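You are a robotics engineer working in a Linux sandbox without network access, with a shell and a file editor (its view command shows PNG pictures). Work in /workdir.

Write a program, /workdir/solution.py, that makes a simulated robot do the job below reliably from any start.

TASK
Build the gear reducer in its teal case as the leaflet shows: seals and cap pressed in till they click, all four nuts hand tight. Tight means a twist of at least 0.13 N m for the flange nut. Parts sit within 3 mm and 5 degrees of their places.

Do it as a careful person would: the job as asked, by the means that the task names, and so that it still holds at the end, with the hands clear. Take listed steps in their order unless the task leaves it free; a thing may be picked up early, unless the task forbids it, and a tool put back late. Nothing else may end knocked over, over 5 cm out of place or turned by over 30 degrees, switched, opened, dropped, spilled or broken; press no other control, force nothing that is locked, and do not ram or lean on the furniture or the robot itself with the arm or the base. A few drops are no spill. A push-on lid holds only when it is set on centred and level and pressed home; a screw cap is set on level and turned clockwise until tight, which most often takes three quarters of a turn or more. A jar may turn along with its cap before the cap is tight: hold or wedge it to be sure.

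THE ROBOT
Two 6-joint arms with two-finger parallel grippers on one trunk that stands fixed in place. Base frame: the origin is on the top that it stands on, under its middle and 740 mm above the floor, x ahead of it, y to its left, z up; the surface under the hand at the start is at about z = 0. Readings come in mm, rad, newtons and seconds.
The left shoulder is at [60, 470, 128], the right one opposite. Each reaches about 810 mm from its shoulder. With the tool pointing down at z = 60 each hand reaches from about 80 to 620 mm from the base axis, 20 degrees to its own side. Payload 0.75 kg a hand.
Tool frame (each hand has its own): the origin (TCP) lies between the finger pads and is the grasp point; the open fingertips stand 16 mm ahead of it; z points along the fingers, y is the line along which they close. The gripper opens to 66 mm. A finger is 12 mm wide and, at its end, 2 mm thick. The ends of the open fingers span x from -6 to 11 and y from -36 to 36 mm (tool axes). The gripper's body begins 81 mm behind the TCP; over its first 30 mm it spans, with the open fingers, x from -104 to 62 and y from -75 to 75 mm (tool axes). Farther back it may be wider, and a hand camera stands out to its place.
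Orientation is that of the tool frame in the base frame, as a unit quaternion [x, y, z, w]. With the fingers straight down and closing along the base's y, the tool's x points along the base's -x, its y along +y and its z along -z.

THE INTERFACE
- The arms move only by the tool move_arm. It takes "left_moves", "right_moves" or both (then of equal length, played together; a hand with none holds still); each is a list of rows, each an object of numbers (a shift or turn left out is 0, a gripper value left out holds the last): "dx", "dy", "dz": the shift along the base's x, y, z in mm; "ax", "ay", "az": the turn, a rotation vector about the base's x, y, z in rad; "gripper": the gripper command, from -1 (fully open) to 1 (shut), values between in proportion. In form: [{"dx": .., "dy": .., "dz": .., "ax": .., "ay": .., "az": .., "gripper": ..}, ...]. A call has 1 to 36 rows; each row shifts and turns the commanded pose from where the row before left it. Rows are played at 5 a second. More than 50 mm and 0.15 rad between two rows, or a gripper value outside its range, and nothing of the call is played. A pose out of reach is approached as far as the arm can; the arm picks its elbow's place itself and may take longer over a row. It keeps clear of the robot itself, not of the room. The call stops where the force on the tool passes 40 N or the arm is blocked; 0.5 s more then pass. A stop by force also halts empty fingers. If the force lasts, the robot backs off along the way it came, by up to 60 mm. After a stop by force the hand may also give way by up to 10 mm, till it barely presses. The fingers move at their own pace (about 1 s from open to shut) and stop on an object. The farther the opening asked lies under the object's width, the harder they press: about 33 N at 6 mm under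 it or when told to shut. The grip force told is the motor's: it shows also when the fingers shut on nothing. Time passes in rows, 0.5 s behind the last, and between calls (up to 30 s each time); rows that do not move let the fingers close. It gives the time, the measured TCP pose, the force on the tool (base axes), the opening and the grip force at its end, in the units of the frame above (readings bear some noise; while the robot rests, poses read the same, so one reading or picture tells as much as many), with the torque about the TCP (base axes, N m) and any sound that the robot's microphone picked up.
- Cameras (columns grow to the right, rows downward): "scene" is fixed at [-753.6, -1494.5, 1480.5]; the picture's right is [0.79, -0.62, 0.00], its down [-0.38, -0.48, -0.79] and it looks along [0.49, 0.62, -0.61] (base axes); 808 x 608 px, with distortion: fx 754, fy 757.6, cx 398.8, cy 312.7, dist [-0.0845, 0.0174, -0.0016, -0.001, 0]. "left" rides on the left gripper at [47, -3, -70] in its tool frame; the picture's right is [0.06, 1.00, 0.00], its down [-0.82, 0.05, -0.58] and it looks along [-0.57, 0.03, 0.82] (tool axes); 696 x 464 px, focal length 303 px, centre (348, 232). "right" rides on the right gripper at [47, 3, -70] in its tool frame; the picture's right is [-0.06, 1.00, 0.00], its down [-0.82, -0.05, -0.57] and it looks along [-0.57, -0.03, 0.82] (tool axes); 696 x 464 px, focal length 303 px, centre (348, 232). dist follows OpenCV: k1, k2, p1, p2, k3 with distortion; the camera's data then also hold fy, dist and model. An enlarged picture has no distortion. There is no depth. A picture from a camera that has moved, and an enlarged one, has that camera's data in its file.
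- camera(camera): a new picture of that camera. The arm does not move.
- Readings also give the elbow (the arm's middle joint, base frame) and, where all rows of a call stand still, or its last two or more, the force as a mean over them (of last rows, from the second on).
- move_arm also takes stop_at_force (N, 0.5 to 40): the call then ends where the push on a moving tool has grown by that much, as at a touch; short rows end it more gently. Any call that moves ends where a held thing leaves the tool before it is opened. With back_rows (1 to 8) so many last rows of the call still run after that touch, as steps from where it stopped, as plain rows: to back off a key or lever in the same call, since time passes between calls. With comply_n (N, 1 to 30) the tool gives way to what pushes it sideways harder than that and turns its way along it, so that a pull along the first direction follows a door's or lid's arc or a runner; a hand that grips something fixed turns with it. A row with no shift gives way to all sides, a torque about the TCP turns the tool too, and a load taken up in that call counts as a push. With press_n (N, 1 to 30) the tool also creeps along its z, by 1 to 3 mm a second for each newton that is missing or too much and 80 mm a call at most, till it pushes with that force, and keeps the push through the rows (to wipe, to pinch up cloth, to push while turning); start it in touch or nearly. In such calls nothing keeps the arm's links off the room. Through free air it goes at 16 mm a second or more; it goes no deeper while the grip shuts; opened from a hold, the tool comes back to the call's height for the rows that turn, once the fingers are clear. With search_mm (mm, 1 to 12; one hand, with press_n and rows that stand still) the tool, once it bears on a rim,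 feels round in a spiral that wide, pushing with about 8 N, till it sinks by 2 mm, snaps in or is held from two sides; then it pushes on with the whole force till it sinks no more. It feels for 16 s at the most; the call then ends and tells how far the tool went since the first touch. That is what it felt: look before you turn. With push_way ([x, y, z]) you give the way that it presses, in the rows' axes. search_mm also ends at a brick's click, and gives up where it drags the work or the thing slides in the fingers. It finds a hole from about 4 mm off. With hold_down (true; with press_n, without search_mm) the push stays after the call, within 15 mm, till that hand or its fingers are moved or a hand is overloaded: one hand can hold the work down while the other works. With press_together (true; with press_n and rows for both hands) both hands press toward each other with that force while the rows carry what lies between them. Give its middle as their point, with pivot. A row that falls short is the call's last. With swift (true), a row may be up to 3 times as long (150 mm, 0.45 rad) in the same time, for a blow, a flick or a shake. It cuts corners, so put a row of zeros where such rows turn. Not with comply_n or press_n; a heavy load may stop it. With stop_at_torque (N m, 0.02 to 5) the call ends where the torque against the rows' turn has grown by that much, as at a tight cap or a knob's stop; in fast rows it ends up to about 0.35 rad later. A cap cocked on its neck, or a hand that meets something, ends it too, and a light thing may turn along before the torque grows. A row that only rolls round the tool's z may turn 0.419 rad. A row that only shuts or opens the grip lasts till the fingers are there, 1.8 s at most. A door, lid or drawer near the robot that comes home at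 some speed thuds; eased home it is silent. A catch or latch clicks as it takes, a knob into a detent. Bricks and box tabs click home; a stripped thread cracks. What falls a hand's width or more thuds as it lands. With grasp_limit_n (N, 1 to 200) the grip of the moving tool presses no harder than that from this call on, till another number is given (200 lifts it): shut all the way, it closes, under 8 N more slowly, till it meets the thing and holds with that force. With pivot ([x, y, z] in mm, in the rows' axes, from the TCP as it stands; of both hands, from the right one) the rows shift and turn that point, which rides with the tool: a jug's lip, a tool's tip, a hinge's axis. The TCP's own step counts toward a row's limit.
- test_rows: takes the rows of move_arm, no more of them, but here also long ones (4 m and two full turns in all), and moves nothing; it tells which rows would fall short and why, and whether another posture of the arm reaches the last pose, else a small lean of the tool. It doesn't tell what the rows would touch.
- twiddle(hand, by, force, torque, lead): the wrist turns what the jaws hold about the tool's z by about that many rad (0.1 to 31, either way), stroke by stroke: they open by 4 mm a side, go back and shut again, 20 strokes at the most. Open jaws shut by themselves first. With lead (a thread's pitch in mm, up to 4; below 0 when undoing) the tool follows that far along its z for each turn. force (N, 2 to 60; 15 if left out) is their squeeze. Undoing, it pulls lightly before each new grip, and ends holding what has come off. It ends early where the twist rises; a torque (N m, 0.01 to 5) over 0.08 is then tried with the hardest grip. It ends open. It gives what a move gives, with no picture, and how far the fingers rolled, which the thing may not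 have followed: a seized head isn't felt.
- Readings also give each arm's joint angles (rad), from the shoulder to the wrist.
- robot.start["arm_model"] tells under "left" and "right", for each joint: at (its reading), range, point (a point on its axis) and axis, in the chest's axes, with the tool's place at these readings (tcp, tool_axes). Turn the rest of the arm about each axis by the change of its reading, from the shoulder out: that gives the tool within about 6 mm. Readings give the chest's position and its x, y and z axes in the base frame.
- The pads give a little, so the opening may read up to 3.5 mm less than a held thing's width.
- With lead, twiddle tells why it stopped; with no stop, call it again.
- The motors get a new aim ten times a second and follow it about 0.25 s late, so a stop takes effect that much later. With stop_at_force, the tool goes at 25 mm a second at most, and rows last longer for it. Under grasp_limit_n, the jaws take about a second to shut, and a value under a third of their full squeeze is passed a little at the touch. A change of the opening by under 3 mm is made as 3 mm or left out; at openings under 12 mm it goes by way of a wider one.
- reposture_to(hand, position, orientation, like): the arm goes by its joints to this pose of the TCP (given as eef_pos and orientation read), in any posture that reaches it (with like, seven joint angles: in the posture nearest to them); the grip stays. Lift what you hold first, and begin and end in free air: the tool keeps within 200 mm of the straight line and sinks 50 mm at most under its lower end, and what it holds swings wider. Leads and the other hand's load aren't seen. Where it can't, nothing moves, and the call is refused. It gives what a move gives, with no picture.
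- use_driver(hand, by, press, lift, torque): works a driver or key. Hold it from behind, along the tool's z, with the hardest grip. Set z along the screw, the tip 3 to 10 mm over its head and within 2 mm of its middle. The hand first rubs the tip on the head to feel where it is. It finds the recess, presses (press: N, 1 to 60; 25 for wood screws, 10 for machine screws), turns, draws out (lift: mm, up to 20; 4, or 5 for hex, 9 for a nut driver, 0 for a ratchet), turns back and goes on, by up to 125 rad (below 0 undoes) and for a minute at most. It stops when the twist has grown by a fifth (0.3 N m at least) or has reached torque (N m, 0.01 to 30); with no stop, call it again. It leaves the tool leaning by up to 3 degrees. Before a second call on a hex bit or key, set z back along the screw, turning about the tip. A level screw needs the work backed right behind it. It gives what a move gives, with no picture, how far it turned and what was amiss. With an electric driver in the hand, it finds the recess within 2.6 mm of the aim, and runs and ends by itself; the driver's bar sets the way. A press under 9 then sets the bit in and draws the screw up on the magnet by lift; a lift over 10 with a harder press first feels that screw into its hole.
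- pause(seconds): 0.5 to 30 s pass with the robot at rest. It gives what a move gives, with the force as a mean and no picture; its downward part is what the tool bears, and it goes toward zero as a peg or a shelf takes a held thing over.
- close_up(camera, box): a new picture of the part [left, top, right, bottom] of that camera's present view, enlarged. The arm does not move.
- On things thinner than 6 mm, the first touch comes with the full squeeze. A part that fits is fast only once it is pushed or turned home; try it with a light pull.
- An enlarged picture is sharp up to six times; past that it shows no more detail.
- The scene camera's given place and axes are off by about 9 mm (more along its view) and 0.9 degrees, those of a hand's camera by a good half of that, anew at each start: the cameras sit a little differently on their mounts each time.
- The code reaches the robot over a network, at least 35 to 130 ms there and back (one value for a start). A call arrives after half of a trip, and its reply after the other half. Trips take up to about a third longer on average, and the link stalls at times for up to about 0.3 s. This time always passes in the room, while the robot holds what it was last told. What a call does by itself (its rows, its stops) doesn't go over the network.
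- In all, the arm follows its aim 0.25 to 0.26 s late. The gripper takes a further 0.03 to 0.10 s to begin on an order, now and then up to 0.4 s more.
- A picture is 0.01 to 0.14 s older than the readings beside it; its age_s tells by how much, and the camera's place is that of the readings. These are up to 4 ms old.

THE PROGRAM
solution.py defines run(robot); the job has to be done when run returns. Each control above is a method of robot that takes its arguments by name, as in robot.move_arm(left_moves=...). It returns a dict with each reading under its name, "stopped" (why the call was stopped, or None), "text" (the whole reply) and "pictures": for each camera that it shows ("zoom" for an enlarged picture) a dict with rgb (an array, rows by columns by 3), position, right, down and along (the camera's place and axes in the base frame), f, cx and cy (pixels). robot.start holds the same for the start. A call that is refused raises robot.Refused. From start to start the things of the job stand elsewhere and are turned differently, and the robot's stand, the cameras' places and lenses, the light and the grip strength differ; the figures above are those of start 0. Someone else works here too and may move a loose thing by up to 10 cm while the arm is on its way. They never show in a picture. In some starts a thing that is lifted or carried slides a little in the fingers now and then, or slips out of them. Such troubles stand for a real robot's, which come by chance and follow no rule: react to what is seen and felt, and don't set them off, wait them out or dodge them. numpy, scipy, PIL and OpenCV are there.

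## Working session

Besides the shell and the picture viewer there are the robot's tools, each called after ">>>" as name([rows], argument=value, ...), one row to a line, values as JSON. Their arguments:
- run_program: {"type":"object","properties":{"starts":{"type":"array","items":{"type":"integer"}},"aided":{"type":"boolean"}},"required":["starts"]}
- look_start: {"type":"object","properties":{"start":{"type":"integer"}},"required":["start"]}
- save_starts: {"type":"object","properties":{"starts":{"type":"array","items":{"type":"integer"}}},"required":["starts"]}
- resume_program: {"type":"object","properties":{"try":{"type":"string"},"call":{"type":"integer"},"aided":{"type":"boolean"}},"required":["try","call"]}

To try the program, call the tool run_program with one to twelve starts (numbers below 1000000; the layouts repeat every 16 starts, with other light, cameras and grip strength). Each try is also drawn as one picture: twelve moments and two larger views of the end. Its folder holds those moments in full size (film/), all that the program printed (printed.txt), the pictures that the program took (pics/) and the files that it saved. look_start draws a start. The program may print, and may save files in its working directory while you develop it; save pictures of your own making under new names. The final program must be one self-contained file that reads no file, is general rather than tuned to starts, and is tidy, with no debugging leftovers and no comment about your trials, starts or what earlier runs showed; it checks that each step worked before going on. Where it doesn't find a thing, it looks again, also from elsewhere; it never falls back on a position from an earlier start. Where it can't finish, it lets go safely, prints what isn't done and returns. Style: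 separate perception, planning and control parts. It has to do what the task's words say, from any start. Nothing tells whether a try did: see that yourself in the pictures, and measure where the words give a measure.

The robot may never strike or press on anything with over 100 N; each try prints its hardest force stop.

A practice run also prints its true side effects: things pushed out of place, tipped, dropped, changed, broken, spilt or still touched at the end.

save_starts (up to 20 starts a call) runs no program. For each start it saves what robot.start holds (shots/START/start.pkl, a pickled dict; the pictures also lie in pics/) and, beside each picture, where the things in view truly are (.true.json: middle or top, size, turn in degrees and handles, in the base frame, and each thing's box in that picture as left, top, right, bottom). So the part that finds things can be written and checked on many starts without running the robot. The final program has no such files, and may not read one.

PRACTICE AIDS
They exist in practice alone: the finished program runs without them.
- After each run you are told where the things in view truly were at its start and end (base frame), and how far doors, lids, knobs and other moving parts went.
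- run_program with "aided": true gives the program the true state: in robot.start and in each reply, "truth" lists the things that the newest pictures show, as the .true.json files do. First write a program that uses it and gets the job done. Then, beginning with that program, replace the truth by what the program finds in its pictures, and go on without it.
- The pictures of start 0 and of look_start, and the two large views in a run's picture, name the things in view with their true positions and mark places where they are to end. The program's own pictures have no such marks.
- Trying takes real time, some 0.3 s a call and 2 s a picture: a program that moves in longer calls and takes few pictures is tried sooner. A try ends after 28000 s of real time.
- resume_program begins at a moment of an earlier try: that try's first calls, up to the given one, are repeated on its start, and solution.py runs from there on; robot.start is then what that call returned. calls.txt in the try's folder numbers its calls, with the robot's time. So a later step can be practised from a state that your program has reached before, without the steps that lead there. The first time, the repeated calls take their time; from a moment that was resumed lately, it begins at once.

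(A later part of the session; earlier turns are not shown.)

```bash
cd /workdir; cat src/e_vision.py src/b_edges.py
```

```text
# ======================================================================================
# PERCEPTION: pictures and edge fitting
# ======================================================================================


class View:
    """A picture with its camera. 'read' is the camera's pose as read, 'pose' the best estimate."""

    def __init__(self, picture, side=None, tool_read=None, opening=None):
        self.side, self.tool_read, self.tool, self.opening = side, tool_read, tool_read, opening
        self.rgb = picture["rgb"]
        self.f, self.centre = picture["f"], np.array([picture["cx"], picture["cy"]], float)
        axes = np.array([picture["right"], picture["down"], picture["along"]], float).T
        self.read = pose(picture["position"], Rotation.from_matrix(axes).as_matrix())
        self.pose = self.read
        logs = np.log(cv2.GaussianBlur(self.rgb.astype(np.float32), (0, 0), 0.7) + 12)
        self.cues = logs @ np.float32([[1 / 3, 1, 0], [1 / 3, -1, 1], [1 / 3, 0, -1]])
        self.hidden = np.zeros(self.rgb.shape[:2], np.uint8)

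    @property
    def eye(self):
        return self.pose[:3, 3]

    def depth(self, points):
        return (points - self.eye) @ self.pose[:3, 2]

    def project(self, points):
        local = (np.asarray(points, float) - self.eye) @ self.pose[:3, :3]
        return local[..., :2] / np.maximum(local[..., 2:], 1.0) * self.f + self.centre

    def ray(self, pixels):
        flat = (np.asarray(pixels, float) - self.centre) / self.f
        return np.concatenate([flat, np.ones(flat.shape[:-1] + (1,))], -1) @ self.pose[:3, :3].T

    def on_level(self, pixels, z):
        rays = self.ray(pixels)
        return self.eye + rays * (z - self.eye[2]) / np.minimum(rays[..., 2:], -1e-3)

    def sample(self, pixels, image=None):
        pixels = np.asarray(pixels, np.float32)
        flat = pixels.reshape(-1, 2)
        padded = np.pad(flat, ((0, -len(flat) % 1024 + 1024), (0, 0))).reshape(-1, 1024, 2)
        image = self.cues if image is None else image
        values = cv2.remap(image, padded, None, cv2.INTER_LINEAR, borderMode=cv2.BORDER_REPLICATE)
        return values.reshape((-1,) + image.shape[2:])[:len(flat)].reshape(pixels.shape[:-1] + image.shape[2:])

    def shows(self, pixels, hidden=None):
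        height, width = self.hidden.shape
        inside = ((pixels > 3) & (pixels < (width - 4, height - 4))).all(-1)
        return inside & (self.sample(pixels, self.hidden if hidden is None else hidden) == 0)

    def hide(self, points, margin=3):
        """Marks the hull of these points as covered by something near."""
        points = points[self.depth(points) > 5]
        if len(points) > 2:
            hull = cv2.convexHull(np.clip(self.project(points), -20000, 20000).astype(np.int32))
            cv2.fillPoly(self.hidden, [hull], 255)
            cv2.polylines(self.hidden, [hull], True, 255, 2 * margin + 1)

    def normals(self, outline):
        """Pixels of an outline's points and the outward directions across it in the picture."""
        pixels = self.project(outline.points)
        along = unit(self.project(outline.points + 0.1 * outline.along) - pixels)
        normals = along[:, ::-1] * (1, -1)
        outward = self.project(outline.points + 0.1 * outline.across) - pixels
        return pixels, normals * np.where((outward * normals).sum(1) < 0, -1, 1)[:, None]


def side_by_side(left, right):
    """Two neighbouring enlargements as one picture of even exposure."""
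    gain = np.median((left["rgb"][:, -1] + 1.0) / (right["rgb"][:, 0] + 1.0), axis=0)
    return dict(left, rgb=np.hstack([left["rgb"], np.clip(right["rgb"] * gain, 0, 255).astype(np.uint8)]))


def edge_strength(change, cue):
    """How strongly colour changes look like the edges that their cues describe."""
    vague = ~cue.any(-1)
    size = np.sqrt(((change * np.float32([0.7, 1.5, 1.5])) ** 2).sum(-1))
    return np.where(vague, size, (change * cue).sum(-1))


def find_edges(view, outline, reach, faint):
    """Looks across an outline for its edges. Gives pixels, normals, offsets and which were found."""
    pixels, normals = view.normals(outline)
    pitch = max(0.5, reach / 14)
    gap = max(1, int(round(1.0 / pitch)))
    offsets = np.arange(-np.ceil(reach / pitch) - gap, np.ceil(reach / pitch) + gap + 1) * pitch
    across = pixels[:, None] + offsets[None, :, None] * normals[:, None]
    sideways = normals[:, None, ::-1] * (1.2, -1.2)
    strips = sum(view.sample(across + k * sideways) for k in (-1, 0, 1)) / 3
    strength = edge_strength(strips[:, 2 * gap:] - strips[:, :-2 * gap], outline.cue[:, None])
    offsets = offsets[gap:-gap]
    peak = np.zeros(strength.shape, bool)
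    peak[:, 1:-1] = (strength[:, 1:-1] >= strength[:, 2:]) & (strength[:, 1:-1] > strength[:, :-2])
    merit = np.sqrt(np.maximum(strength, 0)) * peak * (1 - 0.4 * (offsets / reach) ** 2)
    rows, best = np.arange(len(outline)), np.clip(merit.argmax(1), 1, len(offsets) - 2)
    before, at, after = (strength[rows, best + k] for k in (-1, 0, 1))
    fine = np.clip(0.5 * (before - after) / np.minimum(before - 2 * at + after, -1e-6), -1, 1)
    found = peak[rows, best] & (at > faint)
    return pixels, normals, offsets[best] + fine * pitch, found


@dataclass
class Fit:
    """A shape's pose in a picture, what the picture tells of it and how well the edges agree."""
    pose: np.ndarray
    information: np.ndarray
    matched: int
    share: float

    @property
    def merit(self):
        return self.share * np.sqrt(self.matched)

    def spread(self, prior):
        return np.linalg.inv(self.information + np.linalg.inv(prior))


def seen_outline(view, shape, frame):
    outline = shape(carry(inverse(frame), view.eye)).placed(frame)
    return outline[view.shows(view.project(outline.points)) & (view.depth(outline.points) > 10)]


def fit_shape(views, shape, guess, prior, reaches, start=None, faint=0.06):
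    """Fits a shape (its outline as a function of the eye) to pictures. Reaches are in mm."""
    views = views if isinstance(views, list) else [views]
    frame, stiffness = guess if start is None else start, np.linalg.inv(prior)
    information, matched, total = np.zeros((6, 6)), 0, 0
    for reach in reaches:
        slopes, misses, grains, total = [], [], [], 0
        for view in views:
            outline = seen_outline(view, shape, frame)
            if len(outline) < 4:
                continue
            scale = view.f / np.median(view.depth(outline.points))
            window = max(2.0, reach * scale)
            pixels, normals, offsets, found = find_edges(view, outline, window, faint)
            points, flat = outline.points[found], (pixels[found] - view.centre) / view.f
            gradient = np.c_[normals[found], -(normals[found] * flat).sum(1)] @ view.pose[:3, :3].T
            gradient *= view.f / view.depth(points)[:, None]
            slopes.append(np.c_[gradient, np.cross(points - frame[:3, 3], gradient)])
            misses.append(offsets[found])
            grains.append(np.tile([max(0.6, 0.12 * scale), window], (found.sum(), 1)))
            total += len(outline)
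        if not total:
            return Fit(frame, np.zeros((6, 6)), 0, 0.0)
        slopes, misses, (grain, window) = np.vstack(slopes), np.concatenate(misses), np.vstack(grains).T
        pull, step = difference(guess, frame), np.zeros(6)
        for shrink in (0.7, 0.5, 0.35, 0.25, 0.2, 0.2):
            width = np.maximum(grain, window * shrink)
            weights = 1 / (1 + ((misses - slopes @ step) / width) ** 2) ** 2 / (2.5 * width) ** 2
            information = slopes.T @ (slopes * weights[:, None])
            step = np.linalg.solve(information + stiffness, slopes.T @ (weights * misses) + stiffness @ pull)
        matched = int((abs(misses - slopes @ step) < 1.6 * grain).sum())
        frame = nudged(frame, step)
    return Fit(frame, information, matched, matched / total)


def edge_score(view, outline, pixels, normals, gap):
    """The mean edge strength along outlines drawn at these pixels (any leading axes)."""
    smooth = cv2.GaussianBlur(view.cues, (0, 0), 0.6 * gap)
    change = view.sample(pixels + gap * normals, smooth) - view.sample(pixels - gap * normals, smooth)
    return (np.clip(edge_strength(change, outline.cue), -0.3, 0.3) * view.shows(pixels)).mean(-1)


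def mark_scores(view, mark, frames):
    """How sharply all the edges of a small mark show, for each of its possible poses."""
    gap = float(np.clip(0.3 * view.f / view.depth(frames[0][:3, 3]), 1, 2))
    pixels, normals = (np.array(column) for column in zip(*(view.normals(mark.placed(frame)) for frame in frames)))
    sharp = cv2.GaussianBlur(view.cues, (0, 0), 0.5 * gap) - cv2.GaussianBlur(view.cues, (0, 0), 3 * gap)
    change = view.sample(pixels + gap * normals, sharp) - view.sample(pixels - gap * normals, sharp)
    strength = np.minimum(edge_strength(change, mark.cue), 0.5) * view.shows(pixels)
    return np.exp(np.log(strength + 0.01).mean(-1))


def best_shifts(view, shape, frame, reach, pitch, count=1):
    """Slides a shape sideways to the line of sight, and gives the poses at which its edges match best."""
    outline = seen_outline(view, shape, frame)
    if len(outline) < 8:
        return [frame]
    outline = outline[::max(1, len(outline) // 150)]
    depth = np.median(view.depth(outline.points))
    scale = view.f / depth
    pixels, normals = view.normals(outline)
    steps = np.arange(-reach, reach + 0.1, pitch) * scale
    grid = np.stack(np.meshgrid(steps, steps), -1)
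    score = edge_score(view, outline, pixels + grid[:, :, None], normals, max(1.0, 0.8 * pitch * scale))
    score = np.where(score >= cv2.dilate(score.astype(np.float32), np.ones((5, 5))) - 1e-6, score, -1)
    order = np.argsort(-score.ravel())[:count]
    return [shifted(frame, view.pose[:3, :2] @ shift / scale) for shift in grid.reshape(-1, 2)[order]]


# ======================================================================================
# GEOMETRY: outlines
# ======================================================================================

# How the colour changes when an edge is crossed outward, as weights on log brightness,
# log red/green and log green/blue. ANY stands for a change of any kind.
BRIGHTER, DARKER = (1.0, 0, 0), (-1.0, 0, 0)
REDDER, LESS_RED = (0, 1.0, 0), (0, -1.0, 0)
WARMER, LESS_YELLOW = (0, 0.8, 1.2), (0, 0, -1.0)
ANY = (0, 0, 0)


@dataclass
class Outline:
    """Edge points of a shape with the edge's direction, the way across it and the colour change."""
    points: np.ndarray
    along: np.ndarray
    across: np.ndarray
    cue: np.ndarray

    def __getitem__(self, keep):
        return Outline(self.points[keep], self.along[keep], self.across[keep], self.cue[keep])

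    def __len__(self):
        return len(self.points)

    def placed(self, frame):
        axes = frame[:3, :3].T
        return Outline(carry(frame, self.points), self.along @ axes, self.across @ axes, self.cue)

    def as_hole(self):
        return Outline(self.points, self.along, -self.across, self.cue)

    def faces(self, eye, least=0.0):
        """Which points have their outward side turned to the eye."""
        return (unit(eye - self.points) * self.across).sum(1) > least

    def shaded(self, eye):
        """The edges of a top face: those that face the eye border on a dark side."""
        return Outline(self.points, self.along, self.across, np.where(self.faces(eye)[:, None], DARKER, self.cue))

    @staticmethod
    def join(pieces):
        return Outline(*(np.vstack([getattr(piece, name) for piece in pieces])
                         for name in ("points", "along", "across", "cue")))


def arc(radius, z, cue, count=40, centre=(0, 0), span=(0, 2 * np.pi)):
    outward = radial(span[0] + (np.arange(count) + 0.5) / count * (span[1] - span[0]))
    return Outline(np.r_[centre, z] + radius * outward, np.cross(Z, outward), outward, np.tile(cue, (count, 1)))


def segment(start, end, across, cue, count):
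    start, end = np.asarray(start, float), np.asarray(end, float)
    points = start + ((np.arange(count) + 0.5) / count)[:, None] * (end - start)
    return Outline(points, *(np.tile(row, (count, 1)).astype(float) for row in (unit(end - start), across, cue)))


def flanks(radius, low, high, eye, cue, count, centre=(0, 0)):
    """The two lines that bound an upright cylinder as the eye sees it."""
    towards = eye[:2] - centre
    half = np.arccos(min(1.0, radius / length(towards)))
    lines = []
    for outward in radial(heading(towards) + np.array([half, -half])):
        foot = np.r_[centre, 0] + radius * outward
        lines.append(segment(foot + low * Z, foot + high * Z, outward, cue, count))
    return Outline.join(lines)[np.full(2 * count, half > 0.3)]


@dataclass
class Oval:
    """The hull of two circles on the y axis."""
    y_large: float
    r_large: float
    y_small: float
    r_small: float

    @property
    def taper(self):
        return np.arcsin((self.r_large - self.r_small) / (self.y_small - self.y_large))

    def grown(self, by):
        return Oval(self.y_large, self.r_large + by, self.y_small, self.r_small + by)

    def distance(self, points):
        """Signed distance from the oval, seen from above."""
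        x, y = abs(points[..., 0]), points[..., 1]
        nearest = np.clip(y - x * np.tan(self.taper), self.y_large, self.y_small)
        return np.hypot(x, y - nearest) - self.r_large + (nearest - self.y_large) * np.sin(self.taper)

    def outline(self, z, cue, count=24):
        taper = self.taper
        pieces = [arc(self.r_large, z, cue, 2 * count, (0, self.y_large), (np.pi - taper, 2 * np.pi + taper)),
                  arc(self.r_small, z, cue, 3 * count // 2, (0, self.y_small), (taper, np.pi - taper))]
        for outward in radial([taper, np.pi - taper]):
            pieces.append(segment([0, self.y_large, z] + self.r_large * outward,
                                  [0, self.y_small, z] + self.r_small * outward, outward, cue, count))
        return Outline.join(pieces)


def from_block(across, along):
    """The signed distance from a prism, given those from its side and from its ends."""
    return np.hypot(np.maximum(across, 0), np.maximum(along, 0)) + np.minimum(np.maximum(across, along), 0)


SIGHT_STEPS = np.cumsum(1.5 * 1.07 ** np.arange(27))


def in_sight(points, eye, solid):
    """Whether the lines from points to the eye miss a solid, given as a test on points."""
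    return ~solid(points[:, None] + SIGHT_STEPS[:, None] * unit(eye - points)[:, None]).any(1)
```

```bash
cd /workdir; cat dev/devtools.py dev/lib.py dev/t_insp.py; grep -n "SEAL\|^CAP\|^NUT" src/d_zparts.py
```

```text
# ---- development only
import pickle, time, sys, traceback, os
np.set_printoptions(precision=2, suppress=True, linewidth=200)
DEV = dict(pics=0, tag='', cell=None, calls=0, t0=time.time(), T={})
PARTS = {v.name: v for v in list(globals().values()) if isinstance(v, Part)}
NAMES={'small ball bearing':SMALL_BEARING,'large ball bearing':LARGE_BEARING,'small oil seal':SMALL_SEAL,'large oil seal':LARGE_SEAL,'blind cap':CAP,'spacer sleeve':SLEEVE,'hollow output shaft':HOLLOW_SHAFT,'input pinion shaft':PINION,'layshaft gear':LAYSHAFT,'bronze output wheel':WHEEL,'green gasket':GASKET,'gear case cover':COVER,'flange nut':NUT}
def note(*words):
    if words == (None,): return
    cell = DEV['cell']
    with open('notes.txt', 'a') as f:
        print('%4.0f %4.0f c%d p%d' % (time.time() - DEV['t0'], cell.link.readings['clock'] if cell else 0, DEV['calls'], DEV['pics']), *words, file=f)
def deg(d): return np.r_[d[:3], np.degrees(d[3:])]
def thin(view):
    return dict(jpg=cv2.imencode('.jpg', view.rgb, [1, 97, cv2.IMWRITE_JPEG_SAMPLING_FACTOR, cv2.IMWRITE_JPEG_SAMPLING_FACTOR_444])[1], f=view.f, centre=view.centre, read=view.read, pose=view.pose, side=view.side, tool_read=view.tool_read, tool=view.tool, opening=view.opening)
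_look, _init, _fit_shape = Hand._view, Cell.__init__, fit_shape
def look(self, *a, **k):
    view = _look(self, *a, **k); view.number = DEV['pics']
    with open('views.pkl', 'ab') as f:
        pickle.dump(dict(thin(view), wide=view.rgb.shape[1] > 1000, n=DEV['pics'], tag=DEV['tag'], case=self.calibration.case(), state=self.calibration.state, truth=DEV.get('truth')), f)
    return view
def fit_shape(views, shape, *a, **k):
    fit = _fit_shape(views, shape, *a, **k)
    for view in views if isinstance(views, list) else [views]:
        if hasattr(view, 'number'):
            with open('fits.pkl', 'ab') as f:
                pickle.dump((view.number, getattr(shape, 'name', 'case'), fit.matched, fit.share, fit.pose, view.project(seen_outline(view, shape, fit.pose).points).astype(np.float32)), f)
    return fit
_move = Link.move
def call(self, **k):
    stopped = _move(self, **k); r = self.readings; DEV['calls'] += 1
    with open('replies.txt', 'a') as f:
        print('#%d' % DEV['calls'], {a: (len(b) if 'moves' in a else b) for a, b in k.items()}, '\n', '\n'.join(l for l in r['text'].split('\n') if not l.startswith('truth')), file=f)
    extra = [l for l in r['text'].split('\n') if l.strip() and not l.startswith(('clock', 'left_', 'right_', 'chest', 'left joints', 'right joints', 'truth', 'stops so far', 'stopped in'))]
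    if extra or stopped: note('  >>', stopped, ' | '.join(extra)[:400])
    DEV['now'] = r.get('truth')
    return stopped
def picture(self, camera, box=None):
    reply = self.robot.camera(camera=camera) if box is None else self.robot.close_up(camera=camera, box=box)
    DEV['calls'] += 1; DEV['pics'] += 1; DEV['now'] = DEV['truth'] = reply.get('truth')
    for t in DEV['truth'] or []: DEV['T'][(t['name'], tuple(t['centre']))] = t
    return reply["pictures"][camera if box is None else "zoom"]
def init(self, robot):
    _init(self, robot); DEV['cell'] = self
Hand._view, Link.move, Link.picture, Cell.__init__ = look, call, picture, init
def tell(part=None, within=110):
    near = DEV['cell'].case[:3, 3]
    if not DEV.get('now'): return
    note('TRUTH', '; '.join('%s %s t%s y%s z%s' % (t['name'], (np.array(t['centre'][:2]) - near[:2]).round(), t['tilt'], t['yaw'], t['foot_top_z']) for t in DEV['now'] or [] if (part is None or NAMES.get(t['name']) is part) and length(np.array(t['centre'][:2]) - near[:2]) < within))
class Saver(pickle.Pickler):
    def persistent_id(self, o):
        if isinstance(o, Part): return ('part', o.name)
        if isinstance(o, Link): return ('link',)
        if isinstance(o, Step): return ('step', [s.name for s in STEPS].index(o.name))
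        if isinstance(o, Grip): return next(('grip', p.name, i) for p in PARTS.values() for i, g in enumerate([*p.grips, *p.side_grips]) if g is o)
class Loader(pickle.Unpickler):
    def persistent_load(self, k): return self.link if k[0] == 'link' else STEPS[k[1]] if k[0] == 'step' else PARTS[k[1]] if k[0] == 'part' else [*PARTS[k[1]].grips, *PARTS[k[1]].side_grips][k[2]]
    def find_class(self, m, n): return globals()[n] if n in globals() and not m.startswith('numpy') else super().find_class(m, n)
def checkpoint(state, name=''):
    import types; m = types.ModuleType(__name__); m.__dict__.update(globals()); sys.modules[__name__] = m
    with open('ck_%d.pkl' % DEV['calls'], 'wb') as f: Saver(f).dump((state, DEV['cell'], DEV['calls'], DEV['pics'], DEV['cell'].link.readings['clock']))
    note('CHECKPOINT', name, DEV['calls'])
def restore(robot):
    if robot.start['clock'] < 0.5: return None
    options = []
    for path in open('/workdir/dev/resume.txt').read().split():
        with open(path, 'rb') as f:
            loader = Loader(f); loader.link = Link(robot); options.append(loader.load())
    state, DEV['cell'], DEV['calls'], DEV['pics'], clock = min(options, key=lambda o: abs(o[4] - robot.start['clock']))
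    for h in DEV['cell'].hands.values(): h.__dict__.setdefault('sag', np.zeros(6))
    state.__dict__.setdefault('misses', [])
    note('RESUMED', clock, robot.start['clock']); return state
def begin(job):
    DEV['tag'] = job.todo[0].name; checkpoint(job, job.todo[0].name)
    if job.todo[0].name == STOP: raise Hopeless('dev stop')
STOP = None
def run(robot):
    job = restore(robot)
    if job is None: DEV['tag'] = 'round'; job = Job(robot)
    try: job.build()
    except (Trouble, Hopeless) as reason:
        note('GAVE UP', repr(reason)); print('Stopped:', reason, job.todo[0].name)
    except Exception:
        note('CRASH', traceback.format_exc()); print('crash', job.todo[0].name)
    else: note('BUILT'); print('built')
    pickle.dump((job.cell.calibration.state, job.cell.calibration.covariance, job.cell.calibration.rough_case), open('cal.pkl', 'wb'))
    job.stand_clear()
import sys,pickle,time,glob,json; sys.path.insert(0,'/workdir/dev')
for f in sorted(glob.glob('/workdir/src/*.py')): exec(compile(open(f).read(),f,'exec'))
from mont import mont
np.set_printoptions(precision=2,suppress=True,linewidth=200)
def draw(v,shape,F,col=(0,255,255),im=None,k=1):
    if im is None: im=cv2.resize(v.rgb[...,::-1],None,fx=k,fy=k,interpolation=cv2.INTER_CUBIC)
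    for u in v.project(seen_outline(v,shape,F).points): cv2.circle(im,tuple((((u+.5)*k-.5)*16).astype(int)),14,col,-1,cv2.LINE_AA,4)
    return im
def oldview(e):
    h=e['hand']; r=e['r']
    return View(e['pic'],h,pose(r[h+'_eef_pos'],Rotation.from_quat(r[h+'_orientation']).as_matrix()),r[h+'_gripper_width'])
def deg(d): return np.r_[d[:3],np.degrees(d[3:])]
def note(*a): print(*a)
def load_views(d,sel=None):
    out=[]
    with open(f'/workdir/runs/{d}/views.pkl','rb') as f:
        while True:
            try: e=pickle.load(f)
            except EOFError: break
            if sel and not sel(e): continue
            R=e['read']; v=View(dict(rgb=cv2.imdecode(e['jpg'],1),f=e['f'],cx=e['centre'][0],cy=e['centre'][1],position=R[:3,3],right=R[:3,0],down=R[:3,1],along=R[:3,2]),e['side'],e['tool_read'],e['opening'])
            v.pose,v.tool,v.e=e['pose'],e['tool'],e
            for c in finger_hulls(v.opening): v.hide(carry(v.tool,c),int(v.f/60))
            out.append(v)
    return out
def load_cal(d):
    s=pickle.load(open('/workdir/shots/0/start.pkl','rb'))
    C=Calibration({h:Kinematics(s['arm_model'][h],np.array([0,0,128.])) for h in SIDES}); C.state,C.covariance,C.rough_case=pickle.load(open(f'/workdir/runs/{d}/cal.pkl','rb')); return C
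def label(im,t):
    im=np.ascontiguousarray(im); cv2.putText(im,str(t),(5,20),0,.7,(255,0,255),2); return im
NAMES={'small ball bearing':SMALL_BEARING,'large ball bearing':LARGE_BEARING,'small oil seal':SMALL_SEAL,'large oil seal':LARGE_SEAL,'blind cap':CAP,'spacer sleeve':SLEEVE,'hollow output shaft':HOLLOW_SHAFT,'input pinion shaft':PINION,'layshaft gear':LAYSHAFT,'bronze output wheel':WHEEL,'green gasket':GASKET,'gear case cover':COVER,'flange nut':NUT}
def true_items(d):
    L=[]
    for (n,c),t in pickle.load(open(f'/workdir/runs/{d}/truth.pkl','rb')).items():
        p=NAMES.get(n)
        if p is None or any(i.part is p and length(i.t['centre'][:2]-np.array(c[:2]))<20 for i in L): continue
        F=pose([c[0],c[1],t['foot_top_z'][0]],turn(Z*rad(t['yaw']+(90 if p in (GASKET,COVER) else -90))))
        L.append(Item(p,F@pose([0,12*(p in (GASKET,COVER)),0]))); L[-1].t=t
    return L
def sweep_views(d):
    C=load_cal(d)
    if d.startswith('028'):
        T=load_views(d,lambda e:e['n']<=10 or 14<=e['n']<=25); V=[]
        for a,b in zip(T[::2],T[1::2]):
            R=a.read; v=View(side_by_side(dict(rgb=a.rgb,f=a.f,cx=a.centre[0],cy=a.centre[1],position=R[:3,3],right=R[:3,0],down=R[:3,1],along=R[:3,2]),dict(rgb=b.rgb)),a.side,a.tool_read,a.opening); v.e=a.e; V.append(v)
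    else: V=load_views(d,lambda e:e['tag']=='round' and e['f']>500 and len(e['jpg'])>0 and e.get('wide'))
    return C,[C.place(v) for v in V]
class _Stub:
    pass
class _Loader(pickle.Unpickler):
    def persistent_load(self, k):
        P={v.name: v for v in list(globals().values()) if isinstance(v, Part)}
        return None if k[0]=='link' else STEPS[k[1]] if k[0]=='step' else P[k[1]] if k[0]=='part' else [*P[k[1]].grips,*P[k[1]].side_grips][k[2]]
    def find_class(self,m,n): return globals()[n] if n in globals() and not m.startswith('numpy') else super().find_class(m,n)
def load_ck(d,n):
    with open(f'/workdir/runs/{d}/ck_{n}.pkl','rb') as f: return _Loader(f).load()
exec(open('/workdir/dev/lib.py').read())
import re,os
names=[s.name for s in STEPS]
for d in sys.argv[1:]:
    K={}
    for l in open(f'/workdir/runs/{d}/notes.txt'):
        m=re.search(r' p(\d+) INSPECT ([a-z ]+) ([0-9.]+) \d+ \[(.*)\]',l)
        if m: K[int(m.group(1))]=(float(m.group(3)),np.array(m.group(4).split(),float))
    for v in load_views(d,lambda e:e['n'] in K):
        k=names.index(v.e['tag']); case=v.e['case']
        if not re.search(os.environ.get("P","."),v.e["tag"]) or STEPS[k].part is NUT: continue
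        B=Bench(case,[]); B.fitted=[Item(s.part,case@s.seat.pose) for s in STEPS[:k+1]]; it=B.fitted[-1]; t=time.time()
        f=measure_on_case(v,it.part,B.uncovered(it),it.pose,STEPS[k].seat.entry); new=deg(difference(f.pose,it.pose)); s0,old=K[v.e['n']]
        dz=abs(new-old)
        if dz[:2].max()>1.2 or dz[2]>1.5 or dz[3:5].max()>2 or f.share<s0-.04 or time.time()-t>3: print(d[-2:],v.e['n'],v.e['tag'],s0,round(f.share,2),old[:5].round(1),new[:5].round(1),round(time.time()-t,1))
196:SMALL_SEAL, LARGE_SEAL = seal("small seal", 7.65, 19), seal("large seal", 12.65, 25)
198:CAP = Part("cap", [Tube(0, 19, 0, 8)], [arc(19, 7, ANY, 60), arc(19, 0.6, LESS_YELLOW, 60)], [Grip(38, 3, 8)],
207:NUT = Part("nut", [Tube(5.3, 10.6, 0, 2.3), Hexagon(5.3, 8.5, 2.3, 12, drawn=False)],
```

```bash
cd /workdir; cat src/d_zparts.py
```

```text
# ======================================================================================
# GEOMETRY: the parts
# ======================================================================================


class Prism:
    """An upright piece of a thing, between the heights low and high."""

    def distance(self, points, footed=False):
        """Signed distance from the piece. A footed piece reaches down to the table."""
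        along = points[..., 2] - self.high
        return from_block(self.across(points), along if footed else np.maximum(along, self.low - points[..., 2]))

    def corners(self):
        return np.vstack([self.border() + z * Z for z in (self.low, self.high)])


@dataclass
class Tube(Prism):
    """A round piece. A drawn tube's flanks belong to the part's outline."""
    inner: float
    outer: float
    low: float
    high: float
    centre: tuple = (0.0, 0.0)
    drawn: bool = True

    def across(self, points):
        radius = np.hypot(points[..., 0] - self.centre[0], points[..., 1] - self.centre[1])
        return np.maximum(radius - self.outer, self.inner - radius if self.inner else -np.inf)

    def border(self):
        return arc(self.outer, 0, ANY, 24, self.centre).points


class Hexagon(Tube):
    """A piece with six flats, one of them across the x axis."""

    def across(self, points):
        flats = (points @ radial(np.arange(6) * np.pi / 3).T).max(-1)
        return np.maximum(flats - self.outer, self.inner - np.hypot(points[..., 0], points[..., 1]))


@dataclass
class Block(Prism):
    half: tuple
    low: float
    high: float
    centre: tuple = (0.0, 0.0)
    drawn = False

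    def across(self, points):
        return from_block(*np.moveaxis(abs(points[..., :2] - self.centre) - self.half, -1, 0))

    def border(self):
        return np.c_[np.array([[1, 1], [-1, 1], [-1, -1], [1, -1]]) * self.half + self.centre, np.zeros(4)]


class Wedge(Block):
    """A block whose top slopes down to the table on the side of -x."""

    def distance(self, points, footed=False):
        run = points[..., 0] - self.centre[0] + self.half[0]
        slope = np.arctan2(self.high, 2 * self.half[0])
        return np.maximum(super().distance(points, footed), (points[..., 2] - 3) * np.cos(slope) - run * np.sin(slope))


@dataclass
class Wall(Prism):
    """A piece that follows the case's wall."""
    low: float
    high: float
    drawn = False

    def across(self, points):
        return np.maximum(OUTSIDE.distance(points), -INSIDE.distance(points))

    def border(self):
        return OUTSIDE.outline(0, ANY, 8).points


class Floor(Wall):
    """A piece that fills the case but for its pockets."""

    def across(self, points):
        pockets = [radius - np.hypot(points[..., 0], points[..., 1] - y) for y, radius in POCKETS.items()]
        return np.max([OUTSIDE.distance(points), *pockets], axis=0)


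@dataclass(frozen=True)
class Grip:
    """Where the pads close on a part: between two heights, on something of this width."""
    width: float
    low: float
    high: float
    aside: float = 0.0          # how far the pads' middle lies off the centre, along their line
    centre: tuple = (0.0, 0.0)
    facings: tuple = ()         # in the part's frame; any will do if none is given
    room: float = 7.0           # the gap on each side before the fingers close
    ease: float = 7.0           # the gap on each side after they have let go
    toll: float = 0.0           # how much less it is liked than the usual grip


@dataclass(eq=False)
class Part:
    """A kind of thing. Its frame lies in its underside, on its axis."""
    name: str
    pieces: list
    edges: list = ()
    grips: list = ()
    swatches: list = ()         # (colour, points) as seen from above
    fold: int = 0               # how often its outline repeats in a turn; 0 if it is round
    tumbles: tuple = ()         # the angles at which it lies when it has fallen over
    side_grips: list = ()       # further grips for when it has fallen over
    heavy: bool = False         # whether an arm at long reach can hardly lift it
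    matt: bool = False          # whether its sides look darker than its top
    reaches: tuple = (1.5, 1.0, 0.8, 0.6, 0.5)      # how far its edges are looked for, round by round
    plain: float = 0.45         # the share of its edges that shows in a close view when it is there

    def __post_init__(self):
        self.hull = np.vstack([piece.corners() for piece in self.pieces])
        self.height = float(self.hull[:, 2].max())
        self.radius = float(np.hypot(*self.hull[:, :2].T).max())

    def distance(self, points, footed=False):
        return np.min([piece.distance(points, footed) for piece in self.pieces], axis=0)

    def resting(self, tilt, spin):
        """The part's pose on the table, with its top fallen by this tilt towards this direction."""
        axes = turn(spin * Z) @ turn(tilt * Y)
        return pose(-(self.hull @ axes[2]).min() * Z, axes)

    def __call__(self, eye):
        """The part's edges that an eye can see."""
        sides = [flanks(tube.outer, tube.low + 1, tube.high - 1, eye, ANY, int(tube.high - tube.low) // 2, tube.centre)
                 for tube in self.pieces if tube.drawn and tube.high - tube.low > 5]
        edges = Outline.join(self.edges)
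        outline = Outline.join([edges.shaded(eye) if self.matt else edges] + sides)
        return outline[in_sight(outline.points, eye, lambda points: self.distance(points) < -0.4)]


def ring(radius, z, centre=(0, 0)):
    return arc(radius, z, ANY, 12, centre).points


def grid(xs, ys, z):
    return np.array([[x, y, z] for x in xs for y in ys], float)


def box_grid(low, high, pitch):
    grids = np.meshgrid(*(np.linspace(a, b, int((b - a) / pitch) + 2) for a, b in zip(low, high)))
    return np.stack(grids, -1).reshape(-1, 3)


def teeth(count, root, tip, z):
    """The tooth flanks on a gear's face, with a gap on the x axis."""
    pieces = []
    for angle in (np.arange(count) + 0.5) * 2 * np.pi / count:
        for side in (1, -1):
            pieces.append(segment([root + 0.8, 1.6 * side, z], [tip - 0.5, 0.7 * side, z], side * Y, ANY, 2)
                          .placed(pose(axes=turn(angle * Z))))
    return Outline.join(pieces)


def hexagon(across, z):
    sides = [segment([across / 2, -across * 0.25, z], [across / 2, across * 0.25, z], X, ANY, 6)]
    return Outline.join([sides[0].placed(pose(axes=turn(k * np.pi / 3 * Z))) for k in range(6)])


def wall_grips(bore, outer, height):
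    """Grips on a ring with one finger in its bore, where it must not jam by going deep or by opening."""
    chord, depth = np.sqrt(bore ** 2 - 6 ** 2), min(5.0, bore / 2)
    return [Grip(outer - chord, height - depth, height, side * (outer + chord) / 2,
                 room=min(7.0, chord - 0.8), ease=min(7.0, chord - 2.6), toll=6) for side in (1, -1)]


def bearing(name, bore, inner_ring, outer_ring, outer, height):
    return Part(name, [Tube(bore, outer, 0, height, drawn=False)],
                [arc(inner_ring, height - 1.3, REDDER), arc(outer_ring, height - 1.3, LESS_RED, 60),
                 arc(outer, height - 1.3, ANY, 30), arc(bore, height - 1.3, ANY, 20)],
                [Grip(2 * outer, height - 6, height)] + wall_grips(bore, outer, height),
                [("red", ring((inner_ring + outer_ring) / 2, height)), ("not red", ring(bore - 3, height)),
                 ("table", ring(outer + 9, 0))])


def seal(name, bore, outer):
    return Part(name, [Tube(bore, outer, 0, 8)],
                [edge for z in (7, 0.8) for edge in (arc(outer, z, ANY, 60), arc(bore, z, ANY, 30).as_hole())],
                [Grip(2 * outer, 3, 8)] + wall_grips(bore, outer, 8),
                [("black", ring(outer - 5, 8)), ("not black", ring(bore - 5, 4)), ("table", ring(outer + 7, 0))])


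SMALL_BEARING = bearing("small bearing", 7.55, 10.1, 15.05, 17.5, 11)
LARGE_BEARING = bearing("large bearing", 12.55, 15.25, 20.65, 23.5, 12)
SMALL_SEAL, LARGE_SEAL = seal("small seal", 7.65, 19), seal("large seal", 12.65, 25)

CAP = Part("cap", [Tube(0, 19, 0, 8)], [arc(19, 7, ANY, 60), arc(19, 0.6, LESS_YELLOW, 60)], [Grip(38, 3, 8)],
           [("yellow", ring(14, 8)), ("not rough", ring(5, 8)), ("table", ring(26, 0))])

SLEEVE = Part("sleeve", [Tube(12.7, 16.1, 0, 16.5, drawn=False)],
              [arc(16.1, 15.7, ANY, 60), arc(12.7, 15.7, ANY, 50), arc(16.1, 0.5, ANY, 30)],
              [Grip(32.2, 6, 16.5)] + wall_grips(12.7, 16.1, 16.5),
              [("rough", ring(14.5, 14)), ("dim", ring(7, 8)), ("not rough", ring(2, 8)), ("table", ring(26, 0))],
              plain=0.55)

NUT = Part("nut", [Tube(5.3, 10.6, 0, 2.3), Hexagon(5.3, 8.5, 2.3, 12, drawn=False)],
           [hexagon(15.8, 12), hexagon(17, 11.25), hexagon(17, 2.6)]
           + [arc(radius, z, ANY, 30) for radius, z in ((5.93, 12), (5.32, 11.3), (5.32, 0.3), (10.5, 2.1), (10.8, 0.3))],
           [Grip(17, 4.5, 12, facings=tuple(np.pi / 6 + np.arange(6) * np.pi / 3), room=6),
            Grip(18, 4, 12, room=5, toll=7)],
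           [("grey", ring(7, 12)), ("rough", ring(5, 12)), ("dim", ring(1.5, 12)), ("table", ring(19, 0))],
           fold=6, reaches=(0.7, 0.5, 0.35, 0.3, 0.3), plain=0.58)

KEY = Outline.join([segment([14.5, -2.2, 33], [14.5, 2.2, 33], X, ANY, 8)]
                   + [segment([12.5, 2.65 * side, 33], [14.2, 2.65 * side, 33], side * Y, ANY, 8) for side in (1, -1)]
                   + [segment([14.55, 2.65 * side, 18], [14.55, 2.65 * side, 31], side * Y, ANY, 8) for side in (1, -1)])
HOLLOW_SHAFT = Part("hollow shaft", [Tube(8, 12.25, 14, 88), Tube(8, 15.5, 11.5, 14), Tube(8, 12.25, 0, 11.5)],
                    [arc(7.85, 86.8, BRIGHTER, 40), arc(12.25, 86.7, ANY, 50), arc(15.5, 13.4, ANY, 50), arc(12.25, 1, ANY, 30)],
                    [Grip(24.5, 68, 88)],
                    [("rough", ring(9, 88)), ("grey", ring(10, 88)), ("dim", ring(3, 88)), ("not table", ring(5, 70)), ("not table", ring(14, 12))],
                    tumbles=(rad(92.5),), side_grips=[Grip(24.5, 74, 84), Grip(24.5, 42, 52)])

PINION = Part("input pinion",
              [Tube(0, 7.25, 57.5, 104), Tube(0, 10, 48, 57.5), Tube(0, 15.8, 30, 48), Tube(0, 10, 10.5, 30), Tube(0, 7.25, 0, 10.5)],
              [arc(6.2, 104, ANY, 30), arc(7.25, 103.2, ANY, 30), arc(10, 56.7, ANY, 30), arc(10, 48, ANY, 20), arc(10, 11.2, ANY, 20),
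               arc(7.25, 1, ANY, 20), teeth(14, 11.5, 16, 48)],
              [Grip(14.5, 82, 104)],
              [("grey", ring(3, 104)), ("not grey", ring(22, 104)), ("rough", ring(13, 48)), ("grey", ring(12, 48)),
               ("not rough", ring(27, 42))],
              fold=14, tumbles=(rad(98),),
              side_grips=[Grip(14.5, 90, 98), Grip(14.5, 62, 72), Grip(31, 34, 44, toll=2), Grip(20, 14, 24, toll=4)])

LAYSHAFT = Part("layshaft",
                [Tube(0, 7.25, 57.5, 68), Tube(0, 10, 46, 57.5), Tube(0, 33, 34, 46, drawn=False), Tube(0, 15, 13, 34),
                 Tube(0, 10, 10.5, 13), Tube(0, 7.25, 0, 10.5), Tube(35, 35.8, 34, 46)],
                [arc(7.25, 66.8, ANY, 24), arc(9.7, 57.4, ANY, 24), arc(27, 45.7, BRIGHTER, 60), arc(13, 45.7, ANY, 30),
                 arc(7.25, 1, ANY, 20), teeth(34, 31.3, 35.8, 45.7)],
                [Grip(20, 47.5, 57.5)],
                [("grey", ring(21, 46)), ("rough", ring(34, 44)), ("table", ring(50, 30))], fold=34, tumbles=(rad(50),),
                side_grips=[Grip(14.5, 59.5, 68, toll=6)], heavy=True)

KEYWAY = Outline.join([segment([16.2, -3.3, 26], [16.2, 3.3, 26], X, ANY, 10)]
                      + [segment([13, 3.9 * side, 26], [15.8, 3.9 * side, 26], side * Y, ANY, 6) for side in (1, -1)])
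WHEEL = Part("wheel", [Tube(12.6, 19.2, 0, 26, drawn=False), Tube(12.6, 45.5, 0, 9, drawn=False), Tube(36.2, 45.5, 0, 12)],
             [arc(13.1, 26, ANY, 40, span=(0.4, 2 * np.pi - 0.4)), arc(18.9, 26, ANY, 50), arc(36.2, 12, ANY, 80),
              arc(41.1, 12, ANY, 44, span=(-np.pi / 44, 87 * np.pi / 44)), teeth(44, 40.7, 45, 12)],
             [Grip(38.4, 14.5, 26)],
             [("bronze", ring(29, 12)), ("rough", ring(43, 12)), ("dim", ring(5, 20)), ("table", ring(56, 0))],
             fold=44, heavy=True)


def between_ears(oval, z):
    outline = oval.outline(z, ANY)
    return outline[from_studs(outline.points) > 17]


# For each boss of the cover: its place and the radii of its opening, its mouth and its outside.
BOSSES = [(-57.75, 17.0, 25.55, 28.45), (0.0, 11.5, 19.15, 22.85), (47.7, 11.5, 19.15, 22.85)]
EAR_TOP, BOSS_TOP = 16.0, 23.0
COVER_SIDE = between_ears(Oval(-57.6, 58.05, 47.55, 44.2), 6.3)
COVER = Part("cover",
             [Tube(mouth, outer, 6, BOSS_TOP, (0, y), drawn=False) for y, _, mouth, outer in BOSSES]
             + [Tube(5.5, 10.9, 0, EAR_TOP, tuple(stud), drawn=False) for stud in STUDS]
             + [Tube(opening, radius, 0, 6, (0, y), drawn=False) for (y, opening, _, _), radius in zip(BOSSES, (57.5, 50, 44))],
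             [arc(mouth, BOSS_TOP, DARKER, 36, (0, y)).as_hole() for y, _, mouth, _ in BOSSES]
             + [arc(outer, BOSS_TOP, DARKER, 36, (0, y)) for y, _, _, outer in BOSSES]
             + [arc(5.43, EAR_TOP, ANY, 20, stud).as_hole() for stud in STUDS]
             + [arc(10.85, EAR_TOP, ANY, 24, stud) for stud in STUDS] + [COVER_SIDE],
             [Grip(45.6, 9, 23, facings=(np.pi / 2, -np.pi / 2), room=6)],
             [("teal", OUTSIDE.grown(-6).outline(4, ANY, 4).points), ("not teal", COVER_SIDE.points[::6] * (1.15, 1.07, 0)),
              ("teal", np.vstack([ring(8, 14, stud)[::2] for stud in STUDS]))], fold=1, matt=True)

GASKET = Part("gasket",
              [Tube(5.6, 11.3, 0, 2, tuple(stud)) for stud in STUDS] + [Wall(0, 2)],
              [between_ears(Oval(-57.1, 58.25, 47.73, 44.4), 2), Oval(-57.66, 50.72, 48.4, 36.6).outline(2, ANY).as_hole()]
              + [arc(5.42, 2, ANY, 24, stud).as_hole() for stud in STUDS]
              + [arc(11.48, 2, ANY, 16, stud, np.pi * (stud[0] < 0) + np.array([-1.3, 1.3])) for stud in STUDS],
              [Grip(7.5, low, 2, centre=(side * 46.9, 4.0), toll=toll,
                    facings=(side * OUTSIDE.taper + np.pi / 2, side * OUTSIDE.taper - np.pi / 2))
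               for low, toll in ((-3, 0), (0.1, 20)) for side in (1, -1)],
              [("green", OUTSIDE.grown(-3.3).outline(2, ANY, 6).points + 5 * Z), ("not green", ring(25, 7)),
               ("green", np.vstack([ring(8, 7, stud)[::2] for stud in STUDS]))], fold=1, matt=True)

CASE = Part("case",
            [Block((83.4, 121.15), 0, PLATE_TOP, (0, -13.15)), Wall(0, RIM)]
            + [Tube(0, 11.1, 0, RIM, tuple(stud), drawn=False) for stud in STUDS]
            + [Tube(0, 4.9, RIM, STUD_TOP, tuple(stud)) for stud in STUDS],
            [arc(radius, FLOOR, REDDER, 36, (0, y)) for y, radius in POCKETS.items()] + [rim_outline()])
CASE_FLOOR = Part("case's floor", [Floor(0, FLOOR)] + [Tube(0, radius + 2, 0, POCKET_FLOOR, (0, y)) for y, radius in POCKETS.items()])
MAST = Part("mast", [Tube(0, 55, 0, 40), Tube(0, 50, 0, 600)])
PEDESTAL = Part("arm's foot", [Tube(0, 108, 0, 22), Tube(0, 65, 0, 170)])
RACK_FLOOR = 4.0
RACK = Part("rack", [Block((27, 103), 0, 14)], fold=2,
            swatches=[("pale", grid((-18, 18), range(-90, 91, 20), 12)), ("not pale", grid((-34, 34), range(-90, 91, 20), 12)),
                      ("not pale", grid((-15, 0, 15), (-112, 112), 12))])
TRAY = Part("tray", [Block((80, 78), 0, 3, (0, -13))] + [Block((80, 4), 0, 10, (0, y)) for y in (-85, -11, 59)])
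LEAFLET = Part("leaflet", [Wedge((58, 213), 0, 275, (57, 0))], fold=1,
               swatches=[("pale", grid((4,), range(-200, 201, 25), 6)), ("not table", grid((20, 40), range(-200, 201, 50), 30)),
                         ("table", grid((-8,), range(-200, 201, 25), 0)), ("table", grid((0, 12), (-226, 226), 0))])


@dataclass(eq=False)
class Item:
    """A thing and where it is."""
    part: Part
    pose: np.ndarray

    @property
    def place(self):
        return self.pose[:3, 3]

    @property
    def middle(self):
        return carry(self.pose, self.part.height / 2 * Z)

    @property
    def hull(self):
        return carry(self.pose, self.part.hull)

    @property
    def footprint(self):
        return cv2.convexHull(self.hull[:, :2].astype(np.float32))

    @property
    def upright(self):
        return lean_of(self.pose) < rad(20)

    def distance(self, points, footed=False):
        return self.part.distance(carry(inverse(self.pose), points), footed and self.upright)

    def outline(self, eye):
        return self.part(carry(inverse(self.pose), eye)).placed(self.pose)


class Bench:
    """Everything on the table."""

    def __init__(self, case, fixtures):
        self.case, self.fixtures, self.loose, self.fitted = Item(CASE, case), fixtures, [], []
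        self.bare_spots = []        # (place, radius) of patches of bare table

    def things(self, ignore=()):
        return [item for item in [self.case] + self.fixtures + self.fitted + self.loose if item not in ignore]

    def fitted_one(self, part):
        return next((item for item in self.fitted if item.part is part), None)

    def on_case(self, item):
        return item.place[2] > PLATE_TOP + 4 and self.case.part.pieces[0].across(carry(inverse(self.case.pose), item.place)) < 0

    def on_table(self, item):
        """Whether a part rests on the table, the rack or the tray in one of its usual poses."""
        usual = min(abs(lean_of(item.pose) - tilt) for tilt in (0, *item.part.tumbles)) < rad(3.5)
        return usual and item.hull[:, 2].min() < max(self.grounds(item.part, item.pose)) + 4.5

    def knows(self, item):
        """Whether a like part is already known to be at this place."""
        return any(other.part is item.part and length(other.middle - item.middle) < 6 for other in self.things())

    def grounds(self, part, frame):
        """The heights of what a part may rest on at this place."""
        if part is GASKET:
            return TRAY.height, 0.0
        in_rack = any(item.part is RACK and item.distance(frame[:3, 3], footed=True) < -8 for item in self.fixtures)
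        return (RACK_FLOOR if in_rack and part.tumbles and lean_of(frame) < rad(20) else 0.0,)

    def has_room_for(self, item):
        """Whether a part's place is not taken by something else."""
        bearers = (TRAY,) if item.part is GASKET else (RACK,) if item.place[2] > 0 and item.upright else ()
        own = item.footprint
        others = [other.footprint for other in self.things([item]) if other.part not in bearers]
        return all(cv2.intersectConvexConvex(own, other)[0] < 0.3 * min(cv2.contourArea(own), cv2.contourArea(other))
                   for other in others)

    def free_spots(self, item):
        """Places on the table with room around them for a part."""
        radius = np.linalg.norm((item.hull - item.middle)[:, :2], axis=1).max()
        clearance = self.clearance([item], radius + 22)
        return [place for place, bare in self.bare_spots if bare > radius and clearance(place[None]) >= radius + 22]

    def clearance(self, ignore=(), enough=12.0):
        """A function that tells how near points come to anything on their way down from above."""
        boxes = [(item, item.hull[:, :2].min(0) - enough, item.hull.max(0) + enough) for item in self.things(ignore)]

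        def nearest(points):
            least, low, high = enough, points.min(0), points.max(0)
            for item, start, end in boxes:
                if (high[:2] > start).all() and (low < end).all():
                    near = points[(points[:, :2] > start).all(1) & (points < end).all(1)]
                    least = min(least, item.distance(near, footed=True).min(initial=enough))
            return least
        return nearest

    def covers(self, points, eye, ignore=()):
        """Whether the case or its parts stand between points and an eye."""
        items = [item for item in [self.case] + self.fitted if item not in ignore]

        def solid(probes):
            inside = np.zeros(probes.shape[:-1], bool)
            for item in items:
                near = ((probes > item.hull.min(0)) & (probes < item.hull.max(0))).all(-1)
                inside[near] |= item.distance(probes[near]) < -0.4
            return inside
        return ~in_sight(points, eye, solid)

    def uncovered(self, item):
        """The shape of a fitted part without the edges that the rest of the assembly covers."""
        def shape(eye):
            outline = item.part(eye)
            return outline[~self.covers(carry(item.pose, outline.points), carry(item.pose, eye), ignore=[item])]
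        return shape

    def assembly(self, eye):
        """The edges of the case and its parts that an eye sees, as a shape in the case's frame."""
        into_case = inverse(self.case.pose)
        outline = Outline.join([item.outline(eye) for item in [self.case] + self.fitted])
        closed = RIM + 3.5 if self.fitted_one(COVER) else RIM + 0.5 if self.fitted_one(GASKET) else 0
        outline = Outline.join([outline[outline.points[:, 2] > closed],
                                plate_outline(carry(into_case, eye)).placed(self.case.pose)])
        outline = outline[~self.covers(outline.points, eye)].placed(into_case)
        return lambda _eye: outline
```

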